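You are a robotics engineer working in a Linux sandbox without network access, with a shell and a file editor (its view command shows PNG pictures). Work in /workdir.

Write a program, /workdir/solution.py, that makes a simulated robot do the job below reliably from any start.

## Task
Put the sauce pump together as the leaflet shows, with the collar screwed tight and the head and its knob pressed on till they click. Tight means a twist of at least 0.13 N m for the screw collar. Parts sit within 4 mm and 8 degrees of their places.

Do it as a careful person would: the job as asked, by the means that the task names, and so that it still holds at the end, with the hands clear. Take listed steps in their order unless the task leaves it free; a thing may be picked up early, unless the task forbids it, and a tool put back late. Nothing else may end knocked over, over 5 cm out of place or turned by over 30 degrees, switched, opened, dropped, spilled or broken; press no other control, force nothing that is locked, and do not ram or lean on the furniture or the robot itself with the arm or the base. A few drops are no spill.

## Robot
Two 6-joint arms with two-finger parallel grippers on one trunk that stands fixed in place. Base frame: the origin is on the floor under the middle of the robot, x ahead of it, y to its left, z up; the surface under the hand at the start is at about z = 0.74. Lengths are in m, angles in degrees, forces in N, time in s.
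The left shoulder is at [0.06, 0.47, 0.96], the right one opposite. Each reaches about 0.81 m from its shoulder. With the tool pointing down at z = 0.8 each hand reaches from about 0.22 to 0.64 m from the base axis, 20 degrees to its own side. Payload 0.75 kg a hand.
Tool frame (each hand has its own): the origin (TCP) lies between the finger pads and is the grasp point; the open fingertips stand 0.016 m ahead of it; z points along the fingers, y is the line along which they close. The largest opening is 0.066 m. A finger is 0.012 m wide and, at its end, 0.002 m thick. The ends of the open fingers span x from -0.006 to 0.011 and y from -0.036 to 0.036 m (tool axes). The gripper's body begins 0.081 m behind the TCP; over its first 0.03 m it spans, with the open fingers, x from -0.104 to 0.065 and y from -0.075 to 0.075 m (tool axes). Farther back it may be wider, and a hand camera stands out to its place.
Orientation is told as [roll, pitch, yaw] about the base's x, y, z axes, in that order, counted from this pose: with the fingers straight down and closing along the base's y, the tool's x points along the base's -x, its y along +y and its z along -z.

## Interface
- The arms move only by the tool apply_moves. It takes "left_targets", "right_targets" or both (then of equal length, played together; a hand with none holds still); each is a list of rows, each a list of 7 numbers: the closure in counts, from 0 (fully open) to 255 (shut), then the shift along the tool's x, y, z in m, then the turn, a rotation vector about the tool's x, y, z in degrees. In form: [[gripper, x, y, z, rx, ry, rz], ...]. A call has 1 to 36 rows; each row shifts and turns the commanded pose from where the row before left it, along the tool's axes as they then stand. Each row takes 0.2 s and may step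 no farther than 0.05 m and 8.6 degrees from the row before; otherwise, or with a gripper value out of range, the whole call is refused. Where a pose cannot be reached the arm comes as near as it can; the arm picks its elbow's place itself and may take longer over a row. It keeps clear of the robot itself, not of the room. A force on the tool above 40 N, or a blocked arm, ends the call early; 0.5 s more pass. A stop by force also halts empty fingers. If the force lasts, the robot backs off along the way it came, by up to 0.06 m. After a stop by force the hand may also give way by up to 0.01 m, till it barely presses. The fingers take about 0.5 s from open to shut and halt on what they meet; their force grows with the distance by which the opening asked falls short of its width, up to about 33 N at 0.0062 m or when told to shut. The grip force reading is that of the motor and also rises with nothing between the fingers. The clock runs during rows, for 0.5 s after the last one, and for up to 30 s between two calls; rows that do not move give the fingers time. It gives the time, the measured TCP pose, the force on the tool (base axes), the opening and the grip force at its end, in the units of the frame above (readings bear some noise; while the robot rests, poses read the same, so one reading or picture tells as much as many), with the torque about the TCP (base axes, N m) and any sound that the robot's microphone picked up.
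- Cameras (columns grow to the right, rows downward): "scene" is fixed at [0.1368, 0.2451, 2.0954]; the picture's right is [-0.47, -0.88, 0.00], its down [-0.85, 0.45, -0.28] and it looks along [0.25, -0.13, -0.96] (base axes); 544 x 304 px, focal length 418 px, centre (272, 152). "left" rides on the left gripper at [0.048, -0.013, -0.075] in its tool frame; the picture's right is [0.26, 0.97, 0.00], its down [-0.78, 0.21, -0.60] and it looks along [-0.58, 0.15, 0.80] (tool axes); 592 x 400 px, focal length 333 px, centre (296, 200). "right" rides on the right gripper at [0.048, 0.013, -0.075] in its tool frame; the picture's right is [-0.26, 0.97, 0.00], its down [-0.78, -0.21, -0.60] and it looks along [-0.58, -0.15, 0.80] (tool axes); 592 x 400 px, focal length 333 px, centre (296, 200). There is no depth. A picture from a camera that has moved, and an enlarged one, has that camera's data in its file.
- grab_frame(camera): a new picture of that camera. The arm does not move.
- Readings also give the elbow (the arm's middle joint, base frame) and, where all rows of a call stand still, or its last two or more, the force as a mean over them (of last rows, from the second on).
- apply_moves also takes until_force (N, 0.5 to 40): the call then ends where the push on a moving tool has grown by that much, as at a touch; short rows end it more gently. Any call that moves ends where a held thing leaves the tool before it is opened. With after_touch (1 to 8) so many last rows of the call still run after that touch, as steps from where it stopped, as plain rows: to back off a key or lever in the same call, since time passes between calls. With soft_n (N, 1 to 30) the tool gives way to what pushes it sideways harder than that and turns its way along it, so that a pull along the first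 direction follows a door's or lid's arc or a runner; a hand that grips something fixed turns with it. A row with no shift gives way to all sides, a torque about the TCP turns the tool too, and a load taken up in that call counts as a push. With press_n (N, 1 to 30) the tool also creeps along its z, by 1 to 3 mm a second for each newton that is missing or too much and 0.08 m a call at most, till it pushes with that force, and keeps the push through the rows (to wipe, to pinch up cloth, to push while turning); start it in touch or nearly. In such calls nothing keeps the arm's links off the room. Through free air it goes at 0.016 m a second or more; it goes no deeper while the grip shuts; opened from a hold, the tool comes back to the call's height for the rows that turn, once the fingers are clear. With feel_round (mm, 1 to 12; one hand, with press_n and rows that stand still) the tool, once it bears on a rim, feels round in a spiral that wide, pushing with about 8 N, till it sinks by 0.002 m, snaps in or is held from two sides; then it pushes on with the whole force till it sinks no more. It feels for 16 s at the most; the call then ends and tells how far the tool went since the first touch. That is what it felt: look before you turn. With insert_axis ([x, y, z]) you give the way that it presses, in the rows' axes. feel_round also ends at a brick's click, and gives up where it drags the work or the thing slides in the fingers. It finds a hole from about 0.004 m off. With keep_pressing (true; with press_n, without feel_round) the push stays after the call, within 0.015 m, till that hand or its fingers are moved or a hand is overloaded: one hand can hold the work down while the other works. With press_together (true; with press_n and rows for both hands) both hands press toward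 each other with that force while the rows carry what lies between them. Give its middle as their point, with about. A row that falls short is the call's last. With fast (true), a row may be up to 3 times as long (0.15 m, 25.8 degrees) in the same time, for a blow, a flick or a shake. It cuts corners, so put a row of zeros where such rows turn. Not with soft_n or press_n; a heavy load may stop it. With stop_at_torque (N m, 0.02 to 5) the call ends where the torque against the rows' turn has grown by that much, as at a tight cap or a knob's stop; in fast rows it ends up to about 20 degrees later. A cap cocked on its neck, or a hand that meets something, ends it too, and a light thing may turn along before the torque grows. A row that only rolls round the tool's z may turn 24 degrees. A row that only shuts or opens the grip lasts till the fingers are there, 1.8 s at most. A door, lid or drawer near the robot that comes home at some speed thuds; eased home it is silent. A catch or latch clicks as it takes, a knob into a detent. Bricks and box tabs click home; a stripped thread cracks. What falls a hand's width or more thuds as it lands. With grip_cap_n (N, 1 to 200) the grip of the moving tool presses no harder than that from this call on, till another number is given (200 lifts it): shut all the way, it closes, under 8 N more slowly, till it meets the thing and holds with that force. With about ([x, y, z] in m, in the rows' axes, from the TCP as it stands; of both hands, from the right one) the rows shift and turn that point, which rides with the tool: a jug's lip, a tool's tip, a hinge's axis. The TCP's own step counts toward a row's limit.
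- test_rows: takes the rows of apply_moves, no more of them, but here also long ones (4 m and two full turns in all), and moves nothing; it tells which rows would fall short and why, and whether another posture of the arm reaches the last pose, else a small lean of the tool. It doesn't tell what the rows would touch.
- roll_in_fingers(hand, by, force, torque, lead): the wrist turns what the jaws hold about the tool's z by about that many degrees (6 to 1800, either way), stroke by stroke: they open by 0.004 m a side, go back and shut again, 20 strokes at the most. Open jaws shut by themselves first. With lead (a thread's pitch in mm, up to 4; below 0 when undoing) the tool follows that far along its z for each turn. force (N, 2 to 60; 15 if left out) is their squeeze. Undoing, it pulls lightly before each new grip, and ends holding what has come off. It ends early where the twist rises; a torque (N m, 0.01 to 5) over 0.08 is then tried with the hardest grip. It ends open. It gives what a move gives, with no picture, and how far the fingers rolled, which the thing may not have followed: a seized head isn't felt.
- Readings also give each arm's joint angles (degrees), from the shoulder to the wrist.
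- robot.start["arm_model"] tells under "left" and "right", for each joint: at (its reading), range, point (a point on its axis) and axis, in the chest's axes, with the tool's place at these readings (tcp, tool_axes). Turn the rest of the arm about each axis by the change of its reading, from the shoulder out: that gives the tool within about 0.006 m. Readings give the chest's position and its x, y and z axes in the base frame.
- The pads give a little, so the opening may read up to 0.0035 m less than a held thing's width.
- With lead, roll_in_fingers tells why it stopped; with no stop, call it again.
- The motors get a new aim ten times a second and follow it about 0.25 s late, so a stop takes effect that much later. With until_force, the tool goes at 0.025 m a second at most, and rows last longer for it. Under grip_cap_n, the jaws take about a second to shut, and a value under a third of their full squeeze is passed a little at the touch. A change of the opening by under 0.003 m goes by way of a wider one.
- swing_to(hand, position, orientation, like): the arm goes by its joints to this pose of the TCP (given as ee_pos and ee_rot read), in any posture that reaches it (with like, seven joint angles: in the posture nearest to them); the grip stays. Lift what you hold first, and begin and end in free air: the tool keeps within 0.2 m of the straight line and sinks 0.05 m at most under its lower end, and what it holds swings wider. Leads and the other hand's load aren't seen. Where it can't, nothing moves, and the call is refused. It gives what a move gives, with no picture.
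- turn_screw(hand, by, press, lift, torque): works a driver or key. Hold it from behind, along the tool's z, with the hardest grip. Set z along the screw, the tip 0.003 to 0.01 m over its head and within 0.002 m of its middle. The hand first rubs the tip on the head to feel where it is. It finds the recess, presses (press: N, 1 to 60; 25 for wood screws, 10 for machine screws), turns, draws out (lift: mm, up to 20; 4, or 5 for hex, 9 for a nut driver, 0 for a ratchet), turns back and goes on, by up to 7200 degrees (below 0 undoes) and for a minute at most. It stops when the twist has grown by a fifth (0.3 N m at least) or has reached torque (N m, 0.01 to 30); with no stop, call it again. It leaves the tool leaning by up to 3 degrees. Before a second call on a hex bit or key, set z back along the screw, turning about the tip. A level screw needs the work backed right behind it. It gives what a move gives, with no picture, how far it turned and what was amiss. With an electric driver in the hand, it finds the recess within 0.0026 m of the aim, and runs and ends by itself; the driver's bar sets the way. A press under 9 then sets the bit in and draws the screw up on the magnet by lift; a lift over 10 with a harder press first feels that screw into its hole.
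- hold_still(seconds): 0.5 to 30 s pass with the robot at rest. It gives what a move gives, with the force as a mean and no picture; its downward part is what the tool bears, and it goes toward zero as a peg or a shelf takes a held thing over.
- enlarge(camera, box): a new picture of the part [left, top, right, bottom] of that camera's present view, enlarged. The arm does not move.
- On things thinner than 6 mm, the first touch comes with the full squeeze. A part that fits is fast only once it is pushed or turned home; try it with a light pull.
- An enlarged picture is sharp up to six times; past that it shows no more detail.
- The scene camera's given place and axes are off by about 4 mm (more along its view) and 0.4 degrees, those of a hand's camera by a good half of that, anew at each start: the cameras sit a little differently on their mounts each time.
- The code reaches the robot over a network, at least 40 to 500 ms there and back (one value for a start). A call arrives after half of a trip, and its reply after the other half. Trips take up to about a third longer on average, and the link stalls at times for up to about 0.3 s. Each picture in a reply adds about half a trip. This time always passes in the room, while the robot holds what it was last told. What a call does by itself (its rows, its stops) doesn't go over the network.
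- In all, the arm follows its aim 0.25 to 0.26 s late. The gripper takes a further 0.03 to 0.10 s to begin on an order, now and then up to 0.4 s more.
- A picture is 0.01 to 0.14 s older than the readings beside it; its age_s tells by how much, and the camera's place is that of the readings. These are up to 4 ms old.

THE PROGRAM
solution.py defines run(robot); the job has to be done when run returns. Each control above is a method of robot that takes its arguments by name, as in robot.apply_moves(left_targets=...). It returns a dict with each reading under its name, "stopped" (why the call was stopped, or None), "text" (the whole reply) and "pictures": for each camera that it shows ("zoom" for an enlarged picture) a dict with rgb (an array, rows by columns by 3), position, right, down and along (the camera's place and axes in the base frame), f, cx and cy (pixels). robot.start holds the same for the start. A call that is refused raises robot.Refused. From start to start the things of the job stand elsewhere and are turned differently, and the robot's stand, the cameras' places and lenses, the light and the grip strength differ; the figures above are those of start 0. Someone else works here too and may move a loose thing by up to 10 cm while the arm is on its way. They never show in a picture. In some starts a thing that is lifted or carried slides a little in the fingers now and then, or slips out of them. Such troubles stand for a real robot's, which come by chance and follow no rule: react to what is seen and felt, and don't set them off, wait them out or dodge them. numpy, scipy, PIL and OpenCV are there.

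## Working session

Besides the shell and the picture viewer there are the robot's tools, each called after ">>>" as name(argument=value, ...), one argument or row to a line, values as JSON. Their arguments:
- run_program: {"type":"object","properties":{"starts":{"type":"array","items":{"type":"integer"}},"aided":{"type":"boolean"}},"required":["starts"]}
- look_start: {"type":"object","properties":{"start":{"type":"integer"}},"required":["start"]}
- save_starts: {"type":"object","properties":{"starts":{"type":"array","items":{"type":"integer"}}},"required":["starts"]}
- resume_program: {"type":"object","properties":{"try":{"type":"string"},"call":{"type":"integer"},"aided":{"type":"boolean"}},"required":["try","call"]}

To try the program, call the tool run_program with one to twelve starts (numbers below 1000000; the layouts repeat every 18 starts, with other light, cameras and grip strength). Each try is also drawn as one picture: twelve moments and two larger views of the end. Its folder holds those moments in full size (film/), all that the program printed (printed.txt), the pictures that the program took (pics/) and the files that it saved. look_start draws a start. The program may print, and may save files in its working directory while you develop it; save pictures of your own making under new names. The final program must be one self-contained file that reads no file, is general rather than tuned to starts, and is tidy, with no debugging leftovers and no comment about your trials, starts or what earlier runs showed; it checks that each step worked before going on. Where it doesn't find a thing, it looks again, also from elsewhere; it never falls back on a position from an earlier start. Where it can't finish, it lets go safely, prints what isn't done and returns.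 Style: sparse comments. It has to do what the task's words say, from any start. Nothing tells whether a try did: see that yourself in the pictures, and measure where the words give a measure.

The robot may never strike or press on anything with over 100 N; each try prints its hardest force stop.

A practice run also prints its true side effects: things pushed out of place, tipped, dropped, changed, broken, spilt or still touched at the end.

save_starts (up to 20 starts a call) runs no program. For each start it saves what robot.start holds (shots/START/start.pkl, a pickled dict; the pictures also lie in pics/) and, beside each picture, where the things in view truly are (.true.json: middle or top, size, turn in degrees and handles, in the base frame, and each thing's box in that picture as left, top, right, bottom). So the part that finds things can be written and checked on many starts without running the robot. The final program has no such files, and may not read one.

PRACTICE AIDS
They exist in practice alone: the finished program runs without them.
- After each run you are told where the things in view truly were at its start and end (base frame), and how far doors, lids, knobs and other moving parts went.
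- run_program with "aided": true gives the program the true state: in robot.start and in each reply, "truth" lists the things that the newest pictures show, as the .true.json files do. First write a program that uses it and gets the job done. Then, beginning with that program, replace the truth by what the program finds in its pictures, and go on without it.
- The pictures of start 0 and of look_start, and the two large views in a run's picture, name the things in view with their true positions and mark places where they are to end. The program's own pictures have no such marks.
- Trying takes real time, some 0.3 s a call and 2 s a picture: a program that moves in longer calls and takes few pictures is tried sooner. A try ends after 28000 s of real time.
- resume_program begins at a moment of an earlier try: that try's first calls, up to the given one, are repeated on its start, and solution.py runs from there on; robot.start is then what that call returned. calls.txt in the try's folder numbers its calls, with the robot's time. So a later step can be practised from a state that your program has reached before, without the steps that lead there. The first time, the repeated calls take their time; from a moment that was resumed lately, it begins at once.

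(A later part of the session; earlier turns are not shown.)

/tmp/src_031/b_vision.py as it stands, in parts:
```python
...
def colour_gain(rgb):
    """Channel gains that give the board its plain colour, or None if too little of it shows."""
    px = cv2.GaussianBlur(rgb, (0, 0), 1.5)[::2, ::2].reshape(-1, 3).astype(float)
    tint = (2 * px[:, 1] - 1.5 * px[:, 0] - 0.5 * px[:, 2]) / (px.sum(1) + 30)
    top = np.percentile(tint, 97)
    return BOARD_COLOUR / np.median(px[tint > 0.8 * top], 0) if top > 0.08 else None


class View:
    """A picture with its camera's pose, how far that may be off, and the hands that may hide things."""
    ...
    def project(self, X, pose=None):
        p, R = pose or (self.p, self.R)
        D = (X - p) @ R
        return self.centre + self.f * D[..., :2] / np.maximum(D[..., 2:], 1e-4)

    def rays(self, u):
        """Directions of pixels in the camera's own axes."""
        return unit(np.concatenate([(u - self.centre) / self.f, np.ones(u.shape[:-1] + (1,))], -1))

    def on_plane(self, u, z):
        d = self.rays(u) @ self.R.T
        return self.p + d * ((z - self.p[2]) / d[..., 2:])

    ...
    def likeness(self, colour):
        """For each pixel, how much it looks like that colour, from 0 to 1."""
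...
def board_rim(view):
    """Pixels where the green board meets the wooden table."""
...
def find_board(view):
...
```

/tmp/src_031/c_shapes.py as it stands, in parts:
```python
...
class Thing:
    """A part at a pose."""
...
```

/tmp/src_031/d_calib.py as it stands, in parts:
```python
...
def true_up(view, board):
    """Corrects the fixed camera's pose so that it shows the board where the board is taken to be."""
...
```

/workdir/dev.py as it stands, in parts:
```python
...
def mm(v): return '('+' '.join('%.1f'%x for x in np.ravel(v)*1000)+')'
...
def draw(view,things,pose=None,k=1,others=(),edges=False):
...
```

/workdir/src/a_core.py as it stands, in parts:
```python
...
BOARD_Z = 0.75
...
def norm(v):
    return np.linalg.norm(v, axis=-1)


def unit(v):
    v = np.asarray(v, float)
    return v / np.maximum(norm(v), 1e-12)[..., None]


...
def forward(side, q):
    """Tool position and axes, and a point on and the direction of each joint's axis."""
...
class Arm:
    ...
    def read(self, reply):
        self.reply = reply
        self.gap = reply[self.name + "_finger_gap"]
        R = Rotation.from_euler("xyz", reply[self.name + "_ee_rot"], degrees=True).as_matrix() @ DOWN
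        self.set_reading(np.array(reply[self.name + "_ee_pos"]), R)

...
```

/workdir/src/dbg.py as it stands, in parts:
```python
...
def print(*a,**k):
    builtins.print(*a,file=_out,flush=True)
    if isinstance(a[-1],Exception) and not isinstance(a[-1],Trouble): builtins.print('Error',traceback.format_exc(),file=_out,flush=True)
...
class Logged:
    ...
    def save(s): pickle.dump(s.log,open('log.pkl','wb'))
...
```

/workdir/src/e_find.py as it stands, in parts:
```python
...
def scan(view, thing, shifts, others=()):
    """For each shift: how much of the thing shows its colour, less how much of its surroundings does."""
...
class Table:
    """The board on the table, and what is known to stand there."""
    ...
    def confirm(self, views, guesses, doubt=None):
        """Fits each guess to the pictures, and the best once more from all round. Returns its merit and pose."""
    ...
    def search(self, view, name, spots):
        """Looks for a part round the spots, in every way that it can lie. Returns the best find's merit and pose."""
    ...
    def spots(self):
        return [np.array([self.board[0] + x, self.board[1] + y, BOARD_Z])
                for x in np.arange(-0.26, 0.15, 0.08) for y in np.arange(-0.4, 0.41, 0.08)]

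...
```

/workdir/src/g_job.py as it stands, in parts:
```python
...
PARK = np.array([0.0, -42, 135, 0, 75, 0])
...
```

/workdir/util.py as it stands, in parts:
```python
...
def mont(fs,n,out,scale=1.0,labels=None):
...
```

View /workdir/runs/039_start102/pics/003_scene.png

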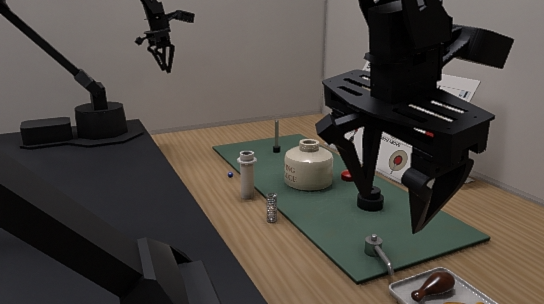

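>>> save_starts(
  starts=[200,201,202,203,204,205,206,207,208,209,210,211,212,213,214,215,216,217,218,219],
)

```text
shots/200: start.pkl, pics/000_scene.true.json, pics/000_right.true.json, pics/000_left.true.json
shots/201: start.pkl, pics/000_scene.true.json, pics/000_right.true.json, pics/000_left.true.json
shots/202: start.pkl, pics/000_scene.true.json, pics/000_right.true.json, pics/000_left.true.json
shots/203: start.pkl, pics/000_scene.true.json, pics/000_right.true.json, pics/000_left.true.json
shots/204: start.pkl, pics/000_scene.true.json, pics/000_right.true.json, pics/000_left.true.json
shots/205: start.pkl, pics/000_scene.true.json, pics/000_right.true.json, pics/000_left.true.json
shots/206: start.pkl, pics/000_scene.true.json, pics/000_right.true.json, pics/000_left.true.json
shots/207: start.pkl, pics/000_scene.true.json, pics/000_right.true.json, pics/000_left.true.json
shots/208: start.pkl, pics/000_scene.true.json, pics/000_right.true.json, pics/000_left.true.json
shots/209: start.pkl, pics/000_scene.true.json, pics/000_right.true.json, pics/000_left.true.json
shots/210: start.pkl, pics/000_scene.true.json, pics/000_right.true.json, pics/000_left.true.json
shots/211: start.pkl, pics/000_scene.true.json, pics/000_right.true.json, pics/000_left.true.json
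shots/212: start.pkl, pics/000_scene.true.json, pics/000_right.true.json, pics/000_left.true.json
shots/213: start.pkl, pics/000_scene.true.json, pics/000_right.true.json, pics/000_left.true.json
shots/214: start.pkl, pics/000_scene.true.json, pics/000_right.true.json, pics/000_left.true.json
shots/215: start.pkl, pics/000_scene.true.json, pics/000_right.true.json, pics/000_left.true.json
shots/216: start.pkl, pics/000_scene.true.json, pics/000_right.true.json, pics/000_left.true.json
shots/217: start.pkl, pics/000_scene.true.json, pics/000_right.true.json, pics/000_left.true.json
shots/218: start.pkl, pics/000_scene.true.json, pics/000_right.true.json, pics/000_left.true.json
shots/219: start.pkl, pics/000_scene.true.json, pics/000_right.true.json, pics/000_left.true.json
```

```bash
cd /workdir && ls shots | wc -l; ls shots | tr '\n' ' '
```

```text
38
0 1 10 11 12 13 14 15 16 17 2 200 201 202 203 204 205 206 207 208 209 210 211 212 213 214 215 216 217 218 219 3 4 5 6 7 8 9 
```

```bash
cd /workdir && cat > an60.py <<'EOF'
import pickle,glob,json,sys,numpy as np
np.set_printoptions(precision=2,suppress=True,linewidth=170)
ds=sorted(glob.glob('shots/*'),key=lambda d:int(d.split('/')[1]))
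for d in ds:
    n=int(d.split('/')[1])
    if n<int(sys.argv[1]): continue
    s=pickle.load(open(d+'/start.pkl','rb')); p=s['pictures']['scene']
    print(n,n%18,np.array(p['position']),np.array(p['along']),round(p['f']),p['rgb'].shape[:2],[(round(s['pictures'][k]['f']),s['pictures'][k]['rgb'].shape[1]) for k in ('left','right')])
EOF
python3 an60.py 0
```

```text
0 0 [0.14 0.25 2.1 ] [ 0.25 -0.13 -0.96] 418 (304, 544) [(333, 592), (333, 592)]
1 1 [0.25 0.39 1.77] [ 0.21 -0.31 -0.93] 418 (304, 544) [(333, 592), (333, 592)]
2 2 [ 0.07 -0.03  1.75] [ 0.35  0.01 -0.94] 352 (304, 544) [(333, 592), (333, 592)]
3 3 [ 0.36 -0.21  1.75] [ 0.1   0.3  -0.95] 285 (304, 544) [(333, 592), (333, 592)]
4 4 [-0.04  0.15  2.06] [ 0.34 -0.06 -0.94] 418 (304, 544) [(333, 592), (333, 592)]
5 5 [0.27 0.25 1.77] [ 0.18 -0.27 -0.94] 332 (304, 544) [(333, 592), (333, 592)]
6 6 [0.11 0.14 2.11] [ 0.26 -0.08 -0.96] 418 (304, 544) [(333, 592), (333, 592)]
7 7 [0.31 0.32 1.76] [ 0.15 -0.28 -0.95] 371 (304, 544) [(333, 592), (333, 592)]
8 8 [0.24 0.12 1.76] [ 0.21 -0.15 -0.97] 350 (304, 544) [(333, 592), (333, 592)]
9 9 [ 0.09 -0.34  1.89] [ 0.29  0.47 -0.84] 418 (304, 544) [(333, 592), (333, 592)]
10 10 [ 0.2  -0.3   1.88] [ 0.24  0.32 -0.92] 418 (304, 544) [(333, 592), (333, 592)]
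11 11 [ 0.21 -0.17  1.75] [ 0.25  0.28 -0.93] 324 (304, 544) [(333, 592), (333, 592)]
12 12 [ 0.12 -0.17  1.76] [ 0.33  0.26 -0.91] 356 (304, 544) [(333, 592), (333, 592)]
13 13 [0.2  0.07 1.77] [ 0.25  0.01 -0.97] 351 (304, 544) [(333, 592), (333, 592)]
14 14 [0.27 0.11 1.81] [ 0.15 -0.02 -0.99] 301 (304, 544) [(333, 592), (333, 592)]
15 15 [0.3  0.13 1.79] [ 0.15 -0.16 -0.98] 269 (304, 544) [(333, 592), (333, 592)]
16 16 [0.31 0.04 1.76] [ 0.19  0.   -0.98] 406 (304, 544) [(333, 592), (333, 592)]
17 17 [ 0.28 -0.15  1.79] [ 0.16  0.17 -0.97] 339 (304, 544) [(333, 592), (333, 592)]
200 2 [0.27 0.05 1.8 ] [ 0.14 -0.01 -0.99] 311 (304, 544) [(333, 592), (333, 592)]
201 3 [ 0.3  -0.19  1.75] [ 0.16  0.28 -0.95] 285 (304, 544) [(333, 592), (333, 592)]
202 4 [ 0.27 -0.02  1.78] [ 0.11  0.14 -0.98] 300 (304, 544) [(333, 592), (333, 592)]
203 5 [0.04 0.24 2.08] [ 0.31 -0.23 -0.92] 418 (304, 544) [(333, 592), (333, 592)]
204 6 [ 0.26 -0.04  1.79] [ 0.19  0.05 -0.98] 327 (304, 544) [(333, 592), (333, 592)]
205 7 [0.29 0.01 1.79] [ 0.21  0.09 -0.97] 376 (304, 544) [(333, 592), (333, 592)]
206 8 [0.17 0.1  1.75] [ 0.27 -0.12 -0.96] 336 (304, 544) [(333, 592), (333, 592)]
207 9 [0.29 0.33 1.77] [ 0.18 -0.19 -0.97] 362 (304, 544) [(333, 592), (333, 592)]
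208 10 [ 0.32 -0.11  1.78] [ 0.15  0.17 -0.97] 378 (304, 544) [(333, 592), (333, 592)]
209 11 [ 0.25 -0.03  1.78] [ 0.21  0.06 -0.98] 343 (304, 544) [(333, 592), (333, 592)]
210 12 [0.27 0.28 1.79] [ 0.18 -0.22 -0.96] 418 (304, 544) [(333, 592), (333, 592)]
211 13 [0.16 0.16 1.75] [ 0.3  -0.03 -0.95] 346 (304, 544) [(333, 592), (333, 592)]
212 14 [0.3  0.2  1.79] [ 0.09 -0.18 -0.98] 286 (304, 544) [(333, 592), (333, 592)]
213 15 [ 0.04 -0.47  1.61] [ 0.36  0.51 -0.78] 417 (304, 544) [(333, 592), (333, 592)]
214 16 [0.29 0.12 1.75] [ 0.24 -0.16 -0.96] 418 (304, 544) [(333, 592), (333, 592)]
215 17 [0.2  0.08 1.78] [ 0.21 -0.09 -0.97] 324 (304, 544) [(333, 592), (333, 592)]
216 0 [0.12 0.01 1.74] [ 0.31  0.02 -0.95] 336 (304, 544) [(333, 592), (333, 592)]
217 1 [0.28 0.28 1.81] [ 0.17 -0.21 -0.96] 418 (304, 544) [(333, 592), (333, 592)]
218 2 [0.26 0.13 1.79] [ 0.15 -0.1  -0.98] 295 (304, 544) [(333, 592), (333, 592)]
219 3 [0.34 0.   1.79] [ 0.13  0.05 -0.99] 331 (304, 544) [(333, 592), (333, 592)]
```

>>> save_starts(
  starts=[220,221,222,223,224,225,226,227,228,229,230,231,232,233,234,235,236,237,238,239],
)

```text
shots/220: start.pkl, pics/000_scene.true.json, pics/000_right.true.json, pics/000_left.true.json
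shots/221: start.pkl, pics/000_scene.true.json, pics/000_right.true.json, pics/000_left.true.json
shots/222: start.pkl, pics/000_scene.true.json, pics/000_right.true.json, pics/000_left.true.json
shots/223: start.pkl, pics/000_scene.true.json, pics/000_right.true.json, pics/000_left.true.json
shots/224: start.pkl, pics/000_scene.true.json, pics/000_right.true.json, pics/000_left.true.json
shots/225: start.pkl, pics/000_scene.true.json, pics/000_right.true.json, pics/000_left.true.json
shots/226: start.pkl, pics/000_scene.true.json, pics/000_right.true.json, pics/000_left.true.json
shots/227: start.pkl, pics/000_scene.true.json, pics/000_right.true.json, pics/000_left.true.json
shots/228: start.pkl, pics/000_scene.true.json, pics/000_right.true.json, pics/000_left.true.json
shots/229: start.pkl, pics/000_scene.true.json, pics/000_right.true.json, pics/000_left.true.json
shots/230: start.pkl, pics/000_scene.true.json, pics/000_right.true.json, pics/000_left.true.json
shots/231: start.pkl, pics/000_scene.true.json, pics/000_right.true.json, pics/000_left.true.json
shots/232: start.pkl, pics/000_scene.true.json, pics/000_right.true.json, pics/000_left.true.json
shots/233: start.pkl, pics/000_scene.true.json, pics/000_right.true.json, pics/000_left.true.json
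shots/234: start.pkl, pics/000_scene.true.json, pics/000_right.true.json, pics/000_left.true.json
shots/235: start.pkl, pics/000_scene.true.json, pics/000_right.true.json, pics/000_left.true.json
shots/236: start.pkl, pics/000_scene.true.json, pics/000_right.true.json, pics/000_left.true.json
shots/237: start.pkl, pics/000_scene.true.json, pics/000_right.true.json, pics/000_left.true.json
shots/238: start.pkl, pics/000_scene.true.json, pics/000_right.true.json, pics/000_left.true.json
shots/239: start.pkl, pics/000_scene.true.json, pics/000_right.true.json, pics/000_left.true.json
```

>>> save_starts(
  starts=[240,241,242,243,244,245,246,247,248,249,250,251,252,253,254,255,256,257,258,259],
)

```text
shots/240: start.pkl, pics/000_scene.true.json, pics/000_right.true.json, pics/000_left.true.json
shots/241: start.pkl, pics/000_scene.true.json, pics/000_right.true.json, pics/000_left.true.json
shots/242: start.pkl, pics/000_scene.true.json, pics/000_right.true.json, pics/000_left.true.json
shots/243: start.pkl, pics/000_scene.true.json, pics/000_right.true.json, pics/000_left.true.json
shots/244: start.pkl, pics/000_scene.true.json, pics/000_right.true.json, pics/000_left.true.json
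shots/245: start.pkl, pics/000_scene.true.json, pics/000_right.true.json, pics/000_left.true.json
shots/246: start.pkl, pics/000_scene.true.json, pics/000_right.true.json, pics/000_left.true.json
shots/247: start.pkl, pics/000_scene.true.json, pics/000_right.true.json, pics/000_left.true.json
shots/248: start.pkl, pics/000_scene.true.json, pics/000_right.true.json, pics/000_left.true.json
shots/249: start.pkl, pics/000_scene.true.json, pics/000_right.true.json, pics/000_left.true.json
shots/250: start.pkl, pics/000_scene.true.json, pics/000_right.true.json, pics/000_left.true.json
shots/251: start.pkl, pics/000_scene.true.json, pics/000_right.true.json, pics/000_left.true.json
shots/252: start.pkl, pics/000_scene.true.json, pics/000_right.true.json, pics/000_left.true.json
shots/253: start.pkl, pics/000_scene.true.json, pics/000_right.true.json, pics/000_left.true.json
shots/254: start.pkl, pics/000_scene.true.json, pics/000_right.true.json, pics/000_left.true.json
shots/255: start.pkl, pics/000_scene.true.json, pics/000_right.true.json, pics/000_left.true.json
shots/256: start.pkl, pics/000_scene.true.json, pics/000_right.true.json, pics/000_left.true.json
shots/257: start.pkl, pics/000_scene.true.json, pics/000_right.true.json, pics/000_left.true.json
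shots/258: start.pkl, pics/000_scene.true.json, pics/000_right.true.json, pics/000_left.true.json
shots/259: start.pkl, pics/000_scene.true.json, pics/000_right.true.json, pics/000_left.true.json
```

>>> save_starts(
  starts=[260,261,262,263,264,265,266,267,268,269,270,271,272,273,274,275,276,277,278,279],
)

```text
shots/260: start.pkl, pics/000_scene.true.json, pics/000_right.true.json, pics/000_left.true.json
shots/261: start.pkl, pics/000_scene.true.json, pics/000_right.true.json, pics/000_left.true.json
shots/262: start.pkl, pics/000_scene.true.json, pics/000_right.true.json, pics/000_left.true.json
shots/263: start.pkl, pics/000_scene.true.json, pics/000_right.true.json, pics/000_left.true.json
shots/264: start.pkl, pics/000_scene.true.json, pics/000_right.true.json, pics/000_left.true.json
shots/265: start.pkl, pics/000_scene.true.json, pics/000_right.true.json, pics/000_left.true.json
shots/266: start.pkl, pics/000_scene.true.json, pics/000_right.true.json, pics/000_left.true.json
shots/267: start.pkl, pics/000_scene.true.json, pics/000_right.true.json, pics/000_left.true.json
shots/268: start.pkl, pics/000_scene.true.json, pics/000_right.true.json, pics/000_left.true.json
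shots/269: start.pkl, pics/000_scene.true.json, pics/000_right.true.json, pics/000_left.true.json
shots/270: start.pkl, pics/000_scene.true.json, pics/000_right.true.json, pics/000_left.true.json
shots/271: start.pkl, pics/000_scene.true.json, pics/000_right.true.json, pics/000_left.true.json
shots/272: start.pkl, pics/000_scene.true.json, pics/000_right.true.json, pics/000_left.true.json
shots/273: start.pkl, pics/000_scene.true.json, pics/000_right.true.json, pics/000_left.true.json
shots/274: start.pkl, pics/000_scene.true.json, pics/000_right.true.json, pics/000_left.true.json
shots/275: start.pkl, pics/000_scene.true.json, pics/000_right.true.json, pics/000_left.true.json
shots/276: start.pkl, pics/000_scene.true.json, pics/000_right.true.json, pics/000_left.true.json
shots/277: start.pkl, pics/000_scene.true.json, pics/000_right.true.json, pics/000_left.true.json
shots/278: start.pkl, pics/000_scene.true.json, pics/000_right.true.json, pics/000_left.true.json
shots/279: start.pkl, pics/000_scene.true.json, pics/000_right.true.json, pics/000_left.true.json
```

>>> save_starts(
  starts=[280,281,282,283,284,285,286,287,288,289,290,291,292,293,294,295,296,297,298,299],
)

```text
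shots/280: start.pkl, pics/000_scene.true.json, pics/000_right.true.json, pics/000_left.true.json
shots/281: start.pkl, pics/000_scene.true.json, pics/000_right.true.json, pics/000_left.true.json
shots/282: start.pkl, pics/000_scene.true.json, pics/000_right.true.json, pics/000_left.true.json
shots/283: start.pkl, pics/000_scene.true.json, pics/000_right.true.json, pics/000_left.true.json
shots/284: start.pkl, pics/000_scene.true.json, pics/000_right.true.json, pics/000_left.true.json
shots/285: start.pkl, pics/000_scene.true.json, pics/000_right.true.json, pics/000_left.true.json
shots/286: start.pkl, pics/000_scene.true.json, pics/000_right.true.json, pics/000_left.true.json
shots/287: start.pkl, pics/000_scene.true.json, pics/000_right.true.json, pics/000_left.true.json
shots/288: start.pkl, pics/000_scene.true.json, pics/000_right.true.json, pics/000_left.true.json
shots/289: start.pkl, pics/000_scene.true.json, pics/000_right.true.json, pics/000_left.true.json
shots/290: start.pkl, pics/000_scene.true.json, pics/000_right.true.json, pics/000_left.true.json
shots/291: start.pkl, pics/000_scene.true.json, pics/000_right.true.json, pics/000_left.true.json
shots/292: start.pkl, pics/000_scene.true.json, pics/000_right.true.json, pics/000_left.true.json
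shots/293: start.pkl, pics/000_scene.true.json, pics/000_right.true.json, pics/000_left.true.json
shots/294: start.pkl, pics/000_scene.true.json, pics/000_right.true.json, pics/000_left.true.json
shots/295: start.pkl, pics/000_scene.true.json, pics/000_right.true.json, pics/000_left.true.json
shots/296: start.pkl, pics/000_scene.true.json, pics/000_right.true.json, pics/000_left.true.json
shots/297: start.pkl, pics/000_scene.true.json, pics/000_right.true.json, pics/000_left.true.json
shots/298: start.pkl, pics/000_scene.true.json, pics/000_right.true.json, pics/000_left.true.json
shots/299: start.pkl, pics/000_scene.true.json, pics/000_right.true.json, pics/000_left.true.json
```

>>> save_starts(
  starts=[300,301,302,303,304,305,306,307,308,309,310,311,312,313,314,315,316,317,318,319],
)

```text
shots/300: start.pkl, pics/000_scene.true.json, pics/000_right.true.json, pics/000_left.true.json
shots/301: start.pkl, pics/000_scene.true.json, pics/000_right.true.json, pics/000_left.true.json
shots/302: start.pkl, pics/000_scene.true.json, pics/000_right.true.json, pics/000_left.true.json
shots/303: start.pkl, pics/000_scene.true.json, pics/000_right.true.json, pics/000_left.true.json
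shots/304: start.pkl, pics/000_scene.true.json, pics/000_right.true.json, pics/000_left.true.json
shots/305: start.pkl, pics/000_scene.true.json, pics/000_right.true.json, pics/000_left.true.json
shots/306: start.pkl, pics/000_scene.true.json, pics/000_right.true.json, pics/000_left.true.json
shots/307: start.pkl, pics/000_scene.true.json, pics/000_right.true.json, pics/000_left.true.json
shots/308: start.pkl, pics/000_scene.true.json, pics/000_right.true.json, pics/000_left.true.json
shots/309: start.pkl, pics/000_scene.true.json, pics/000_right.true.json, pics/000_left.true.json
shots/310: start.pkl, pics/000_scene.true.json, pics/000_right.true.json, pics/000_left.true.json
shots/311: start.pkl, pics/000_scene.true.json, pics/000_right.true.json, pics/000_left.true.json
shots/312: start.pkl, pics/000_scene.true.json, pics/000_right.true.json, pics/000_left.true.json
shots/313: start.pkl, pics/000_scene.true.json, pics/000_right.true.json, pics/000_left.true.json
shots/314: start.pkl, pics/000_scene.true.json, pics/000_right.true.json, pics/000_left.true.json
shots/315: start.pkl, pics/000_scene.true.json, pics/000_right.true.json, pics/000_left.true.json
shots/316: start.pkl, pics/000_scene.true.json, pics/000_right.true.json, pics/000_left.true.json
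shots/317: start.pkl, pics/000_scene.true.json, pics/000_right.true.json, pics/000_left.true.json
shots/318: start.pkl, pics/000_scene.true.json, pics/000_right.true.json, pics/000_left.true.json
shots/319: start.pkl, pics/000_scene.true.json, pics/000_right.true.json, pics/000_left.true.json
```

>>> save_starts(
  starts=[320,321,322,323,324,325,326,327,328,329,330,331,332,333,334,335,336,337,338,339],
)

```text
shots/320: start.pkl, pics/000_scene.true.json, pics/000_right.true.json, pics/000_left.true.json
shots/321: start.pkl, pics/000_scene.true.json, pics/000_right.true.json, pics/000_left.true.json
shots/322: start.pkl, pics/000_scene.true.json, pics/000_right.true.json, pics/000_left.true.json
shots/323: start.pkl, pics/000_scene.true.json, pics/000_right.true.json, pics/000_left.true.json
shots/324: start.pkl, pics/000_scene.true.json, pics/000_right.true.json, pics/000_left.true.json
shots/325: start.pkl, pics/000_scene.true.json, pics/000_right.true.json, pics/000_left.true.json
shots/326: start.pkl, pics/000_scene.true.json, pics/000_right.true.json, pics/000_left.true.json
shots/327: start.pkl, pics/000_scene.true.json, pics/000_right.true.json, pics/000_left.true.json
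shots/328: start.pkl, pics/000_scene.true.json, pics/000_right.true.json, pics/000_left.true.json
shots/329: start.pkl, pics/000_scene.true.json, pics/000_right.true.json, pics/000_left.true.json
shots/330: start.pkl, pics/000_scene.true.json, pics/000_right.true.json, pics/000_left.true.json
shots/331: start.pkl, pics/000_scene.true.json, pics/000_right.true.json, pics/000_left.true.json
shots/332: start.pkl, pics/000_scene.true.json, pics/000_right.true.json, pics/000_left.true.json
shots/333: start.pkl, pics/000_scene.true.json, pics/000_right.true.json, pics/000_left.true.json
shots/334: start.pkl, pics/000_scene.true.json, pics/000_right.true.json, pics/000_left.true.json
shots/335: start.pkl, pics/000_scene.true.json, pics/000_right.true.json, pics/000_left.true.json
shots/336: start.pkl, pics/000_scene.true.json, pics/000_right.true.json, pics/000_left.true.json
shots/337: start.pkl, pics/000_scene.true.json, pics/000_right.true.json, pics/000_left.true.json
shots/338: start.pkl, pics/000_scene.true.json, pics/000_right.true.json, pics/000_left.true.json
shots/339: start.pkl, pics/000_scene.true.json, pics/000_right.true.json, pics/000_left.true.json
```

>>> save_starts(
  starts=[340,341,342,343,344,345,346,347,348,349,350,351,352,353,354,355,356,357,358,359],
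)

```text
shots/340: start.pkl, pics/000_scene.true.json, pics/000_right.true.json, pics/000_left.true.json
shots/341: start.pkl, pics/000_scene.true.json, pics/000_right.true.json, pics/000_left.true.json
shots/342: start.pkl, pics/000_scene.true.json, pics/000_right.true.json, pics/000_left.true.json
shots/343: start.pkl, pics/000_scene.true.json, pics/000_right.true.json, pics/000_left.true.json
shots/344: start.pkl, pics/000_scene.true.json, pics/000_right.true.json, pics/000_left.true.json
shots/345: start.pkl, pics/000_scene.true.json, pics/000_right.true.json, pics/000_left.true.json
shots/346: start.pkl, pics/000_scene.true.json, pics/000_right.true.json, pics/000_left.true.json
shots/347: start.pkl, pics/000_scene.true.json, pics/000_right.true.json, pics/000_left.true.json
shots/348: start.pkl, pics/000_scene.true.json, pics/000_right.true.json, pics/000_left.true.json
shots/349: start.pkl, pics/000_scene.true.json, pics/000_right.true.json, pics/000_left.true.json
shots/350: start.pkl, pics/000_scene.true.json, pics/000_right.true.json, pics/000_left.true.json
shots/351: start.pkl, pics/000_scene.true.json, pics/000_right.true.json, pics/000_left.true.json
shots/352: start.pkl, pics/000_scene.true.json, pics/000_right.true.json, pics/000_left.true.json
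shots/353: start.pkl, pics/000_scene.true.json, pics/000_right.true.json, pics/000_left.true.json
shots/354: start.pkl, pics/000_scene.true.json, pics/000_right.true.json, pics/000_left.true.json
shots/355: start.pkl, pics/000_scene.true.json, pics/000_right.true.json, pics/000_left.true.json
shots/356: start.pkl, pics/000_scene.true.json, pics/000_right.true.json, pics/000_left.true.json
shots/357: start.pkl, pics/000_scene.true.json, pics/000_right.true.json, pics/000_left.true.json
shots/358: start.pkl, pics/000_scene.true.json, pics/000_right.true.json, pics/000_left.true.json
shots/359: start.pkl, pics/000_scene.true.json, pics/000_right.true.json, pics/000_left.true.json
```

```bash
cd /workdir && cat > an61.py <<'EOF'
import pickle,glob,json,sys,numpy as np
from util import mont
np.set_printoptions(precision=2,suppress=True,linewidth=170)
ds=sorted(glob.glob('shots/*'),key=lambda d:int(d.split('/')[1]))
odd=[];H=[]
for d in ds:
    n=int(d.split('/')[1])
    s=pickle.load(open(d+'/start.pkl','rb')); p=s['pictures']['scene']
    H.append([*s['left_ee_pos'],*s['right_ee_pos'],*s['chest position'],*[s['pictures'][k]['f'] for k in ('left','right')],p['f']])
    if p['along'][2]>-0.83 or p['position'][2]<1.7:
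        print(n,n%18,np.array(p['position']),np.array(p['along']),round(p['f'])); odd.append((p['along'][2],n,p['rgb']))
H=np.array(H); print(len(ds),len(odd)); print(H.min(0));print(H.max(0))
odd.sort(key=lambda k:-k[0])
mont([k[2] for k in odd[:12]],3,'pics/m1.png',labels=[str(k[1]) for k in odd[:12]])
EOF
python3 an61.py
```

```text
213 15 [ 0.04 -0.47  1.61] [ 0.36  0.51 -0.78] 417
232 16 [ 0.33 -0.66  1.36] [ 0.19  0.79 -0.58] 344
238 4 [ 0.16 -0.55  1.44] [ 0.27  0.73 -0.62] 387
239 5 [-0.22 -0.86  2.17] [ 0.36  0.52 -0.77] 418
281 11 [ 0.13 -0.91  1.64] [ 0.23  0.77 -0.59] 418
296 8 [ 0.14 -0.77  1.24] [ 0.3   0.86 -0.41] 382
299 11 [ 0.26 -0.6   1.5 ] [ 0.18  0.72 -0.67] 362
300 12 [ 0.2  -0.67  1.45] [ 0.2   0.75 -0.63] 367
321 15 [ 0.1  -0.75  1.36] [ 0.4   0.72 -0.56] 418
335 11 [ 0.2  -0.63  1.44] [ 0.25  0.76 -0.61] 382
346 4 [ 0.07 -0.53  1.92] [ 0.26  0.51 -0.82] 418
178 11
[  0.26   0.06   0.99   0.26  -0.7    0.99  -0.    -0.     0.96 333.2  333.2  269.1 ]
[  0.45   0.35   1.13   0.43  -0.03   1.12   0.     0.     0.96 333.2  333.2  417.6 ]
```

View /workdir/pics/m1.png

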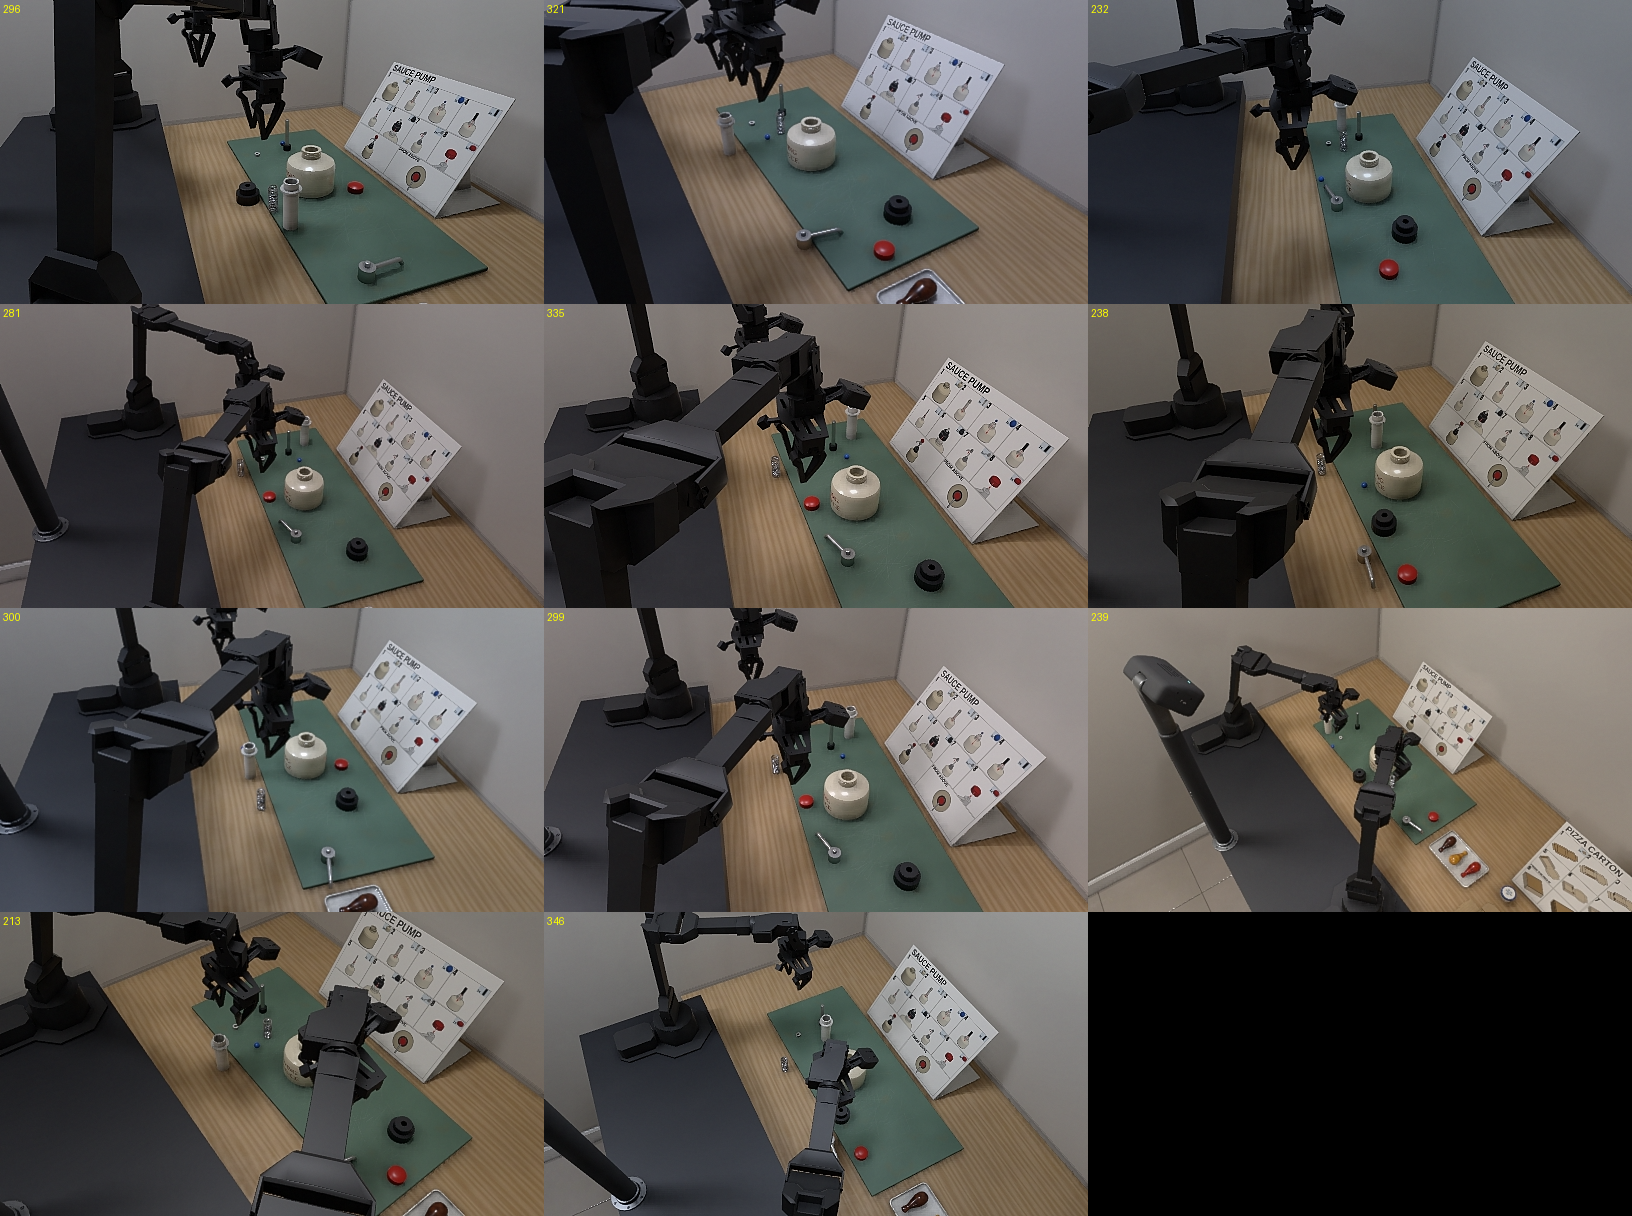

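```bash
cd /workdir && cat > an62.py <<'EOF'
exec(open('dev.py').read())
d='runs/039_start102/pics/'
def pic(f):
    j=json.load(open(f[:-4]+'.json')); j['rgb']=np.array(Image.open(f).convert('RGB')); return j
whole=pic(d+'003_scene.png'); gain=colour_gain(whole['rgb']); print(gain)
v=View(whole,gain); board=find_board(v); print(board)
rgb=cv2.resize(whole['rgb'],None,fx=4,fy=4)
for k in range(4,12):
    z=pic(d+'%03d_zoom.png'%k); x,y=int(round(4*whole['cx']-z['cx'])),int(round(4*whole['cy']-z['cy'])); rgb[y:y+304,x:x+544]=z['rgb']
view=View(dict(whole,rgb=rgb,**{k:4*whole[k] for k in ('f','cx','cy')}),gain); p0=view.p; true_up(view,board); print(mm(view.p-p0))
t=Table(board); t0=time.time()
m,c=t.search(view,'crock',t.spots()); print(m,c and c.middle,time.time()-t0)
g=Thing('crock',np.array([.505,.11,.75])); m,c=t.confirm([view],[g]); print(m,c.middle,scan(view,c,np.zeros((1,3))))
im=draw(view,[c]); 
for u in view.project(view.on_plane(board_rim(view),BOARD_Z)): cv2.circle(im,tuple(u.astype(int).tolist()),3,(255,0,0),-1)
Image.fromarray(np.r_[im[450:1216,700:2176],np.repeat((view.likeness('cream')*255).astype(np.uint8)[450:850,700:2176,None],3,2)]).save('pics/m1.png')
EOF
python3 an62.py
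```

```text
[1.3333 1.3483 1.3671]
[0.5297 0.1097 0.1469]
(-4.5 -17.2 1.2)
0.3449684630152247 [0.506  0.1178 0.804 ] 1.8214163780212402
0.6003925175634182 [0.5006 0.1081 0.8045] [0.7434]
```

View /workdir/pics/m1.png

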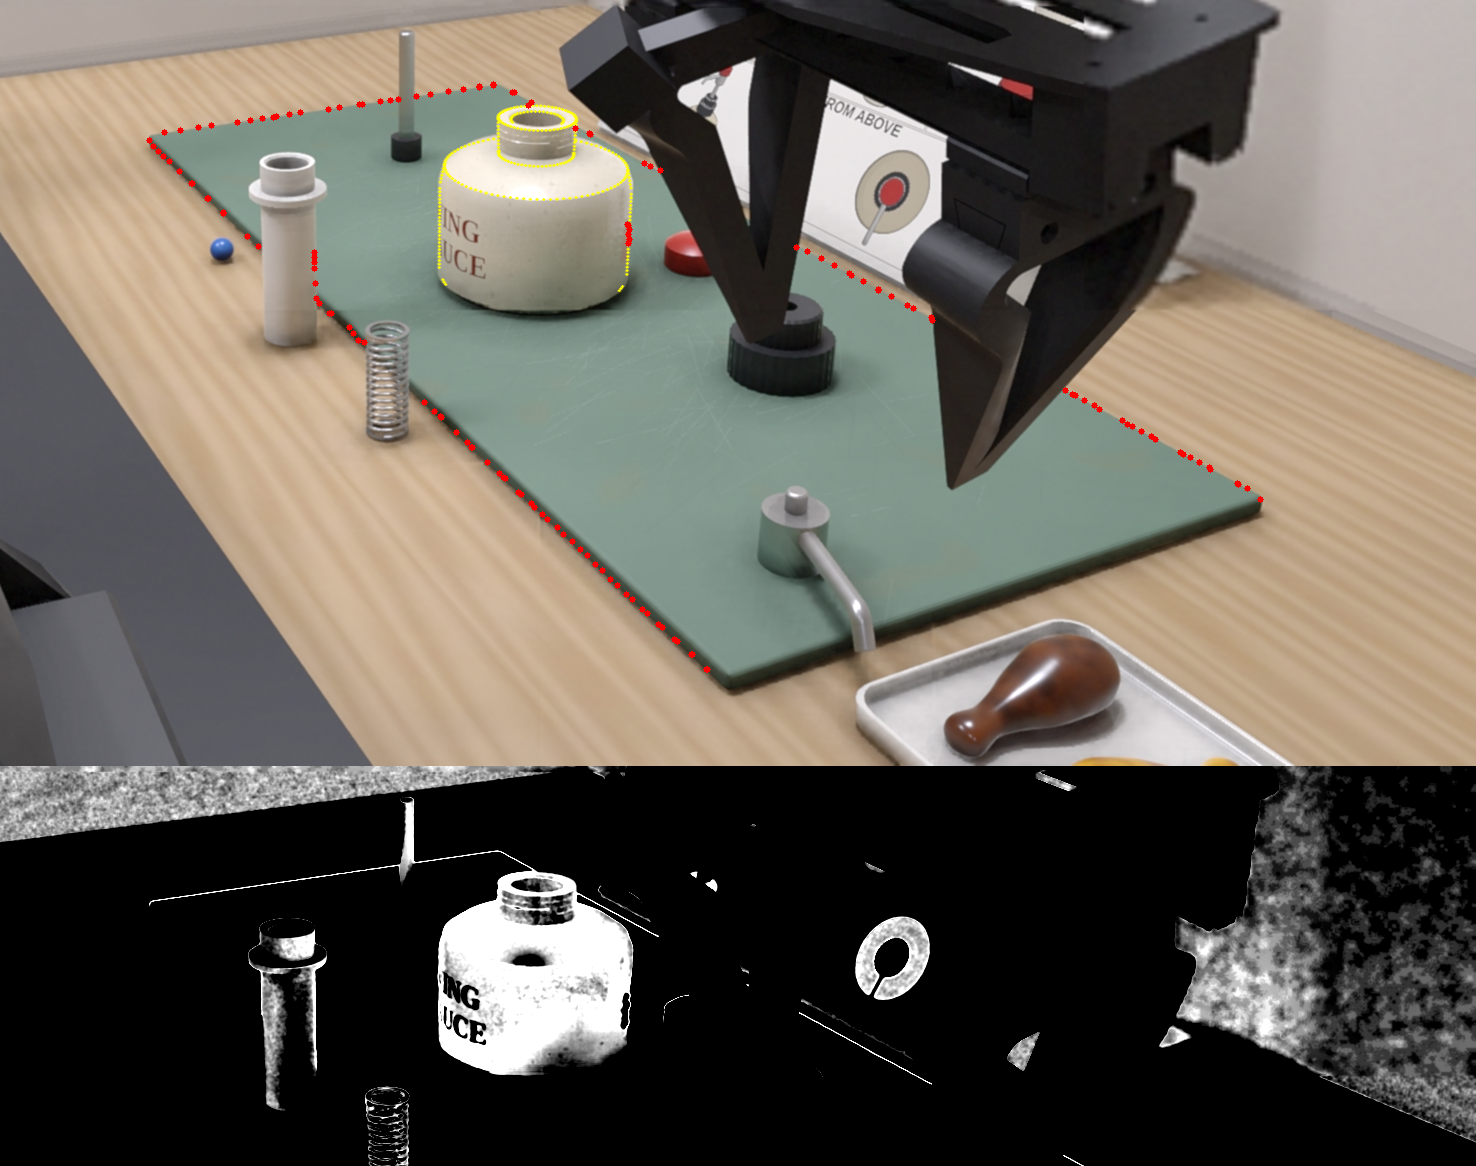

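```bash
cd /workdir && cat > an63.py <<'EOF'
exec(open('dev.py').read())
eyes=[(102,np.array([-0.0015,-0.7244,1.1798]))]
for d in glob.glob('shots/*'):
    p=pickle.load(open(d+'/start.pkl','rb'))['pictures']['scene']; eyes.append((int(d.split('/')[1]),np.array(p['position'])))
area=np.array(list(product(np.linspace(0.3,0.68,10),np.linspace(-0.37,0.45,18),(0.75,))))
def hidden(side,q,eye):
    p,_,J,_=forward(side,q); rays=unit(area-eye)
    body=np.concatenate([np.linspace(a,b,8) for a,b in ((J[0],J[2]),(J[2],J[3]),(J[3],p))]); r=np.r_[[.05]*16,[.06,.08,.11,.11,.11,.08,.06,.04]]
    D=body-eye; along=rays@D.T; off=np.sqrt(np.maximum((D**2).sum(1)-along**2,0))
    return ((off<r)&(along>0)).any(1).mean(), norm(D).min()
print(forward(-1,PARK)[0],forward(-1,PARK)[2][[2,3]])
qs=[PARK+[k,0,0,0,0,0] for k in (0,-30,-60,-90,30,60,90)]
for n,e in sorted(eyes,key=lambda k:-hidden(-1,PARK,k[1])[0])[:16]:
    print(n,e.round(2),' '.join('%2.0f/%2.0f'%(100*h,100*d) for q in qs for h,d in [hidden(-1,q,e)]))
print('left',max(hidden(1,PARK,e)[0] for n,e in eyes))
EOF
python3 an63.py
```

```text
[ 0.245  -0.47    1.0118] [[-0.0962 -0.47    1.2231]
 [ 0.2034 -0.47    1.2074]]
321 [ 0.1  -0.75  1.36] 91/31 98/27 64/22  3/21 65/30 24/23  0/19
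296 [ 0.14 -0.77  1.24] 79/30 96/23 93/18  5/18 47/30 11/23  0/16
102 [-0.   -0.72  1.18] 51/26 67/25 100/18 100/12 48/20 36/13 59/12
300 [ 0.2  -0.67  1.45] 33/32 13/28  0/26  0/29 29/34  4/32  0/27
335 [ 0.2  -0.63  1.44] 31/28 10/25  0/25  0/27 29/31  4/30  0/26
238 [ 0.16 -0.55  1.44] 31/24  6/23  0/23  0/25 38/25 14/25  0/24
281 [ 0.13 -0.91  1.64] 28/62 18/57  4/54  0/53 25/59  7/54  0/51
239 [-0.22 -0.86  2.17] 17/103  8/106  2/106  0/103 20/101 13/100  3/101
213 [ 0.04 -0.47  1.61] 10/40  0/40  0/40  0/40 21/40 14/40  0/40
299 [ 0.26 -0.6   1.5 ]  9/32  1/31  0/32  0/35  8/36  0/37  0/34
232 [ 0.33 -0.66  1.36]  7/27  0/24  0/26  0/31  1/33  0/35  0/30
346 [ 0.07 -0.53  1.92]  4/70  0/70  0/70  0/70  9/70  3/70  0/70
237 [ 0.14 -0.43  1.87]  1/66  0/66  0/66  0/66  5/66  2/66  0/66
324 [ 0.07 -0.38  1.88]  1/67  0/67  0/66  0/66  5/67  3/67  0/67
318 [ 0.07 -0.34  2.08]  1/87  0/87  0/86  0/86  3/87  2/87  0/87
9 [ 0.09 -0.34  1.89]  1/69  0/68  0/68  0/67  4/69  2/68  0/68
left 0.03333333333333333
```

```bash
cd /workdir && cat >> an63.py <<'EOF'
print()
qs=[np.array([a,b,c,0,75,0.]) for b,c in ((-42,135),(-10,100),(15,70)) for a in (60,75,90,105)]
for q in qs[2::4]: print(q,forward(-1,q)[0])
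for n,e in sorted(eyes,key=lambda k:-hidden(-1,PARK,k[1])[0])[:8]:
    print(n,e.round(2),' '.join('%2.0f/%2.0f'%(100*h,100*d) for q in qs for h,d in [hidden(-1,q,e)]))
EOF
python3 an63.py | tail -11; cat src/c_shapes.py | sed -n '/^def match/,$p'
```

```text
[ 90. -42. 135.   0.  75.   0.] [ 0.06   -0.285   1.0118]
[ 90. -10. 100.   0.  75.   0.] [ 0.06   -0.1112  1.0727]
[90. 15. 70.  0. 75.  0.] [0.06   0.0329 1.0725]
321 [ 0.1  -0.75  1.36] 24/23  9/20  0/19  4/19 11/30  1/30  0/30  0/30  0/41  0/42  0/43  0/43
296 [ 0.14 -0.77  1.24] 11/23  1/19  0/16  0/15  0/31  0/31  0/31  0/31  0/39  0/39  0/40  0/40
102 [-0.   -0.72  1.18] 36/13 39/11 59/12 68/15 21/27 21/27 20/27 20/27 23/33 16/33 11/33  6/33
300 [ 0.2  -0.67  1.45]  4/32  0/29  0/27  0/25 17/31  1/31  0/31  0/31 10/39  0/41  0/42  0/43
335 [ 0.2  -0.63  1.44]  4/30  0/28  0/26  0/24 21/28  2/28  0/28  0/28 12/35  0/37  0/39  0/40
238 [ 0.16 -0.55  1.44] 14/25  0/25  0/24  0/23 36/21  8/21  0/22  0/22 21/29  2/30  0/31  0/32
281 [ 0.13 -0.91  1.64]  7/54  0/52  0/51  0/51 17/59  3/59  0/59  0/59 11/69  1/70  0/71  0/71
239 [-0.22 -0.86  2.17] 13/100  8/101  3/101  1/103 34/103 24/103  9/103  1/103 42/112 26/112  4/111  0/110
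def match(view, thing, reach, others=(), pose=None):
    """Model edge points with the picture's edges nearest to them: point, pixel, normal, strength."""
    eye = pose[0] if pose else view.p
    scale = view.scale(thing.middle)
    X, T, rough = thing.edges(eye, max(3 / scale, 0.001), others)
    seen = view.sees(X)
    found = [(X[k], *view.edges_near(X[k], T[k], max(reach * scale, 2), period, pose))
             for period in set(rough[seen]) for k in [seen & (rough == period)]]
    return [np.concatenate(column) for column in zip(*found)] if seen.sum() > 5 else None


def fit(views, loose, others=(), reaches=(0.002, 0.0015, 0.001)):
    """Moves things, and the cameras a little, till the models lie on the pictures' edges.

    loose holds (thing, pivot, doubt): how far, in mm and degrees, it may be off along and about the base's axes.
    Returns the things and, for each, the share of its edge that was found."""
    doubt = np.concatenate([d for _, _, d in loose] + [v.doubt for v in views])
    doubt = doubt * np.tile([0.001] * 3 + [np.pi / 180] * 3, len(doubt) // 6)
    x = np.zeros(len(doubt))

    def placed():
        d = (x * doubt).reshape(-1, 6)
        return ([t.moved(k[:3], rot(k[3:]), pivot) for (t, pivot, _), k in zip(loose, d)],
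                [(v.p + k[:3], rot(k[3:]) @ v.R) for v, k in zip(views, d[len(loose):])])

    for reach in reaches:
        things, poses = placed()
        rows, share = [], np.zeros((len(loose), 2))
        for i, thing in enumerate(things):
            pivot = loose[i][1] + (x * doubt)[6 * i:6 * i + 3]
            for j, (view, (eye, R)) in enumerate(zip(views, poses)):
                found = match(view, thing, reach, [*things[:i], *things[i + 1:], *others], (eye, R))
                if found is None:
                    continue
                X, u, n, strength = found
                D, scale = (X - eye) @ R, view.scale(thing.middle)
                noise = np.hypot(0.4, 0.00012 * scale)
                error = ((view.project(X, (eye, R)) - u) * n).sum(1) / noise
                pull = np.c_[n, -(n * D[:, :2]).sum(1) / D[:, 2]] @ R.T * view.f / D[:, 2:] / noise
                J = np.zeros((len(X), len(x) // 6, 6))
                J[:, i] = np.c_[pull, np.cross(X - pivot, pull)]
                J[:, len(loose) + j] = -np.c_[pull, np.cross(X - eye, pull)]
                rows.append((J.reshape(len(X), -1) * doubt, error, strength * min(1, 30 / len(X)),
                             np.full(len(X), max(reach * scale / noise / 4, 1.2))))
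                share[i] += [(strength / (1 + (error / 3) ** 4)).sum(), len(X)]
        if not rows:
            break
        J, error, weight, width = map(np.concatenate, zip(*rows))
        step = np.zeros(len(x))
        for ease in (3, 2, 1.4, 1, 1):
            w = weight / (1 + ((error + J @ step) / (ease * width)) ** 2) ** 2
            step = -np.linalg.solve((J.T * w) @ J + np.eye(len(x)), J.T @ (w * error) + x)
        x = x + step
    return placed()[0], share[:, 0] / np.maximum(share[:, 1], 20)
```

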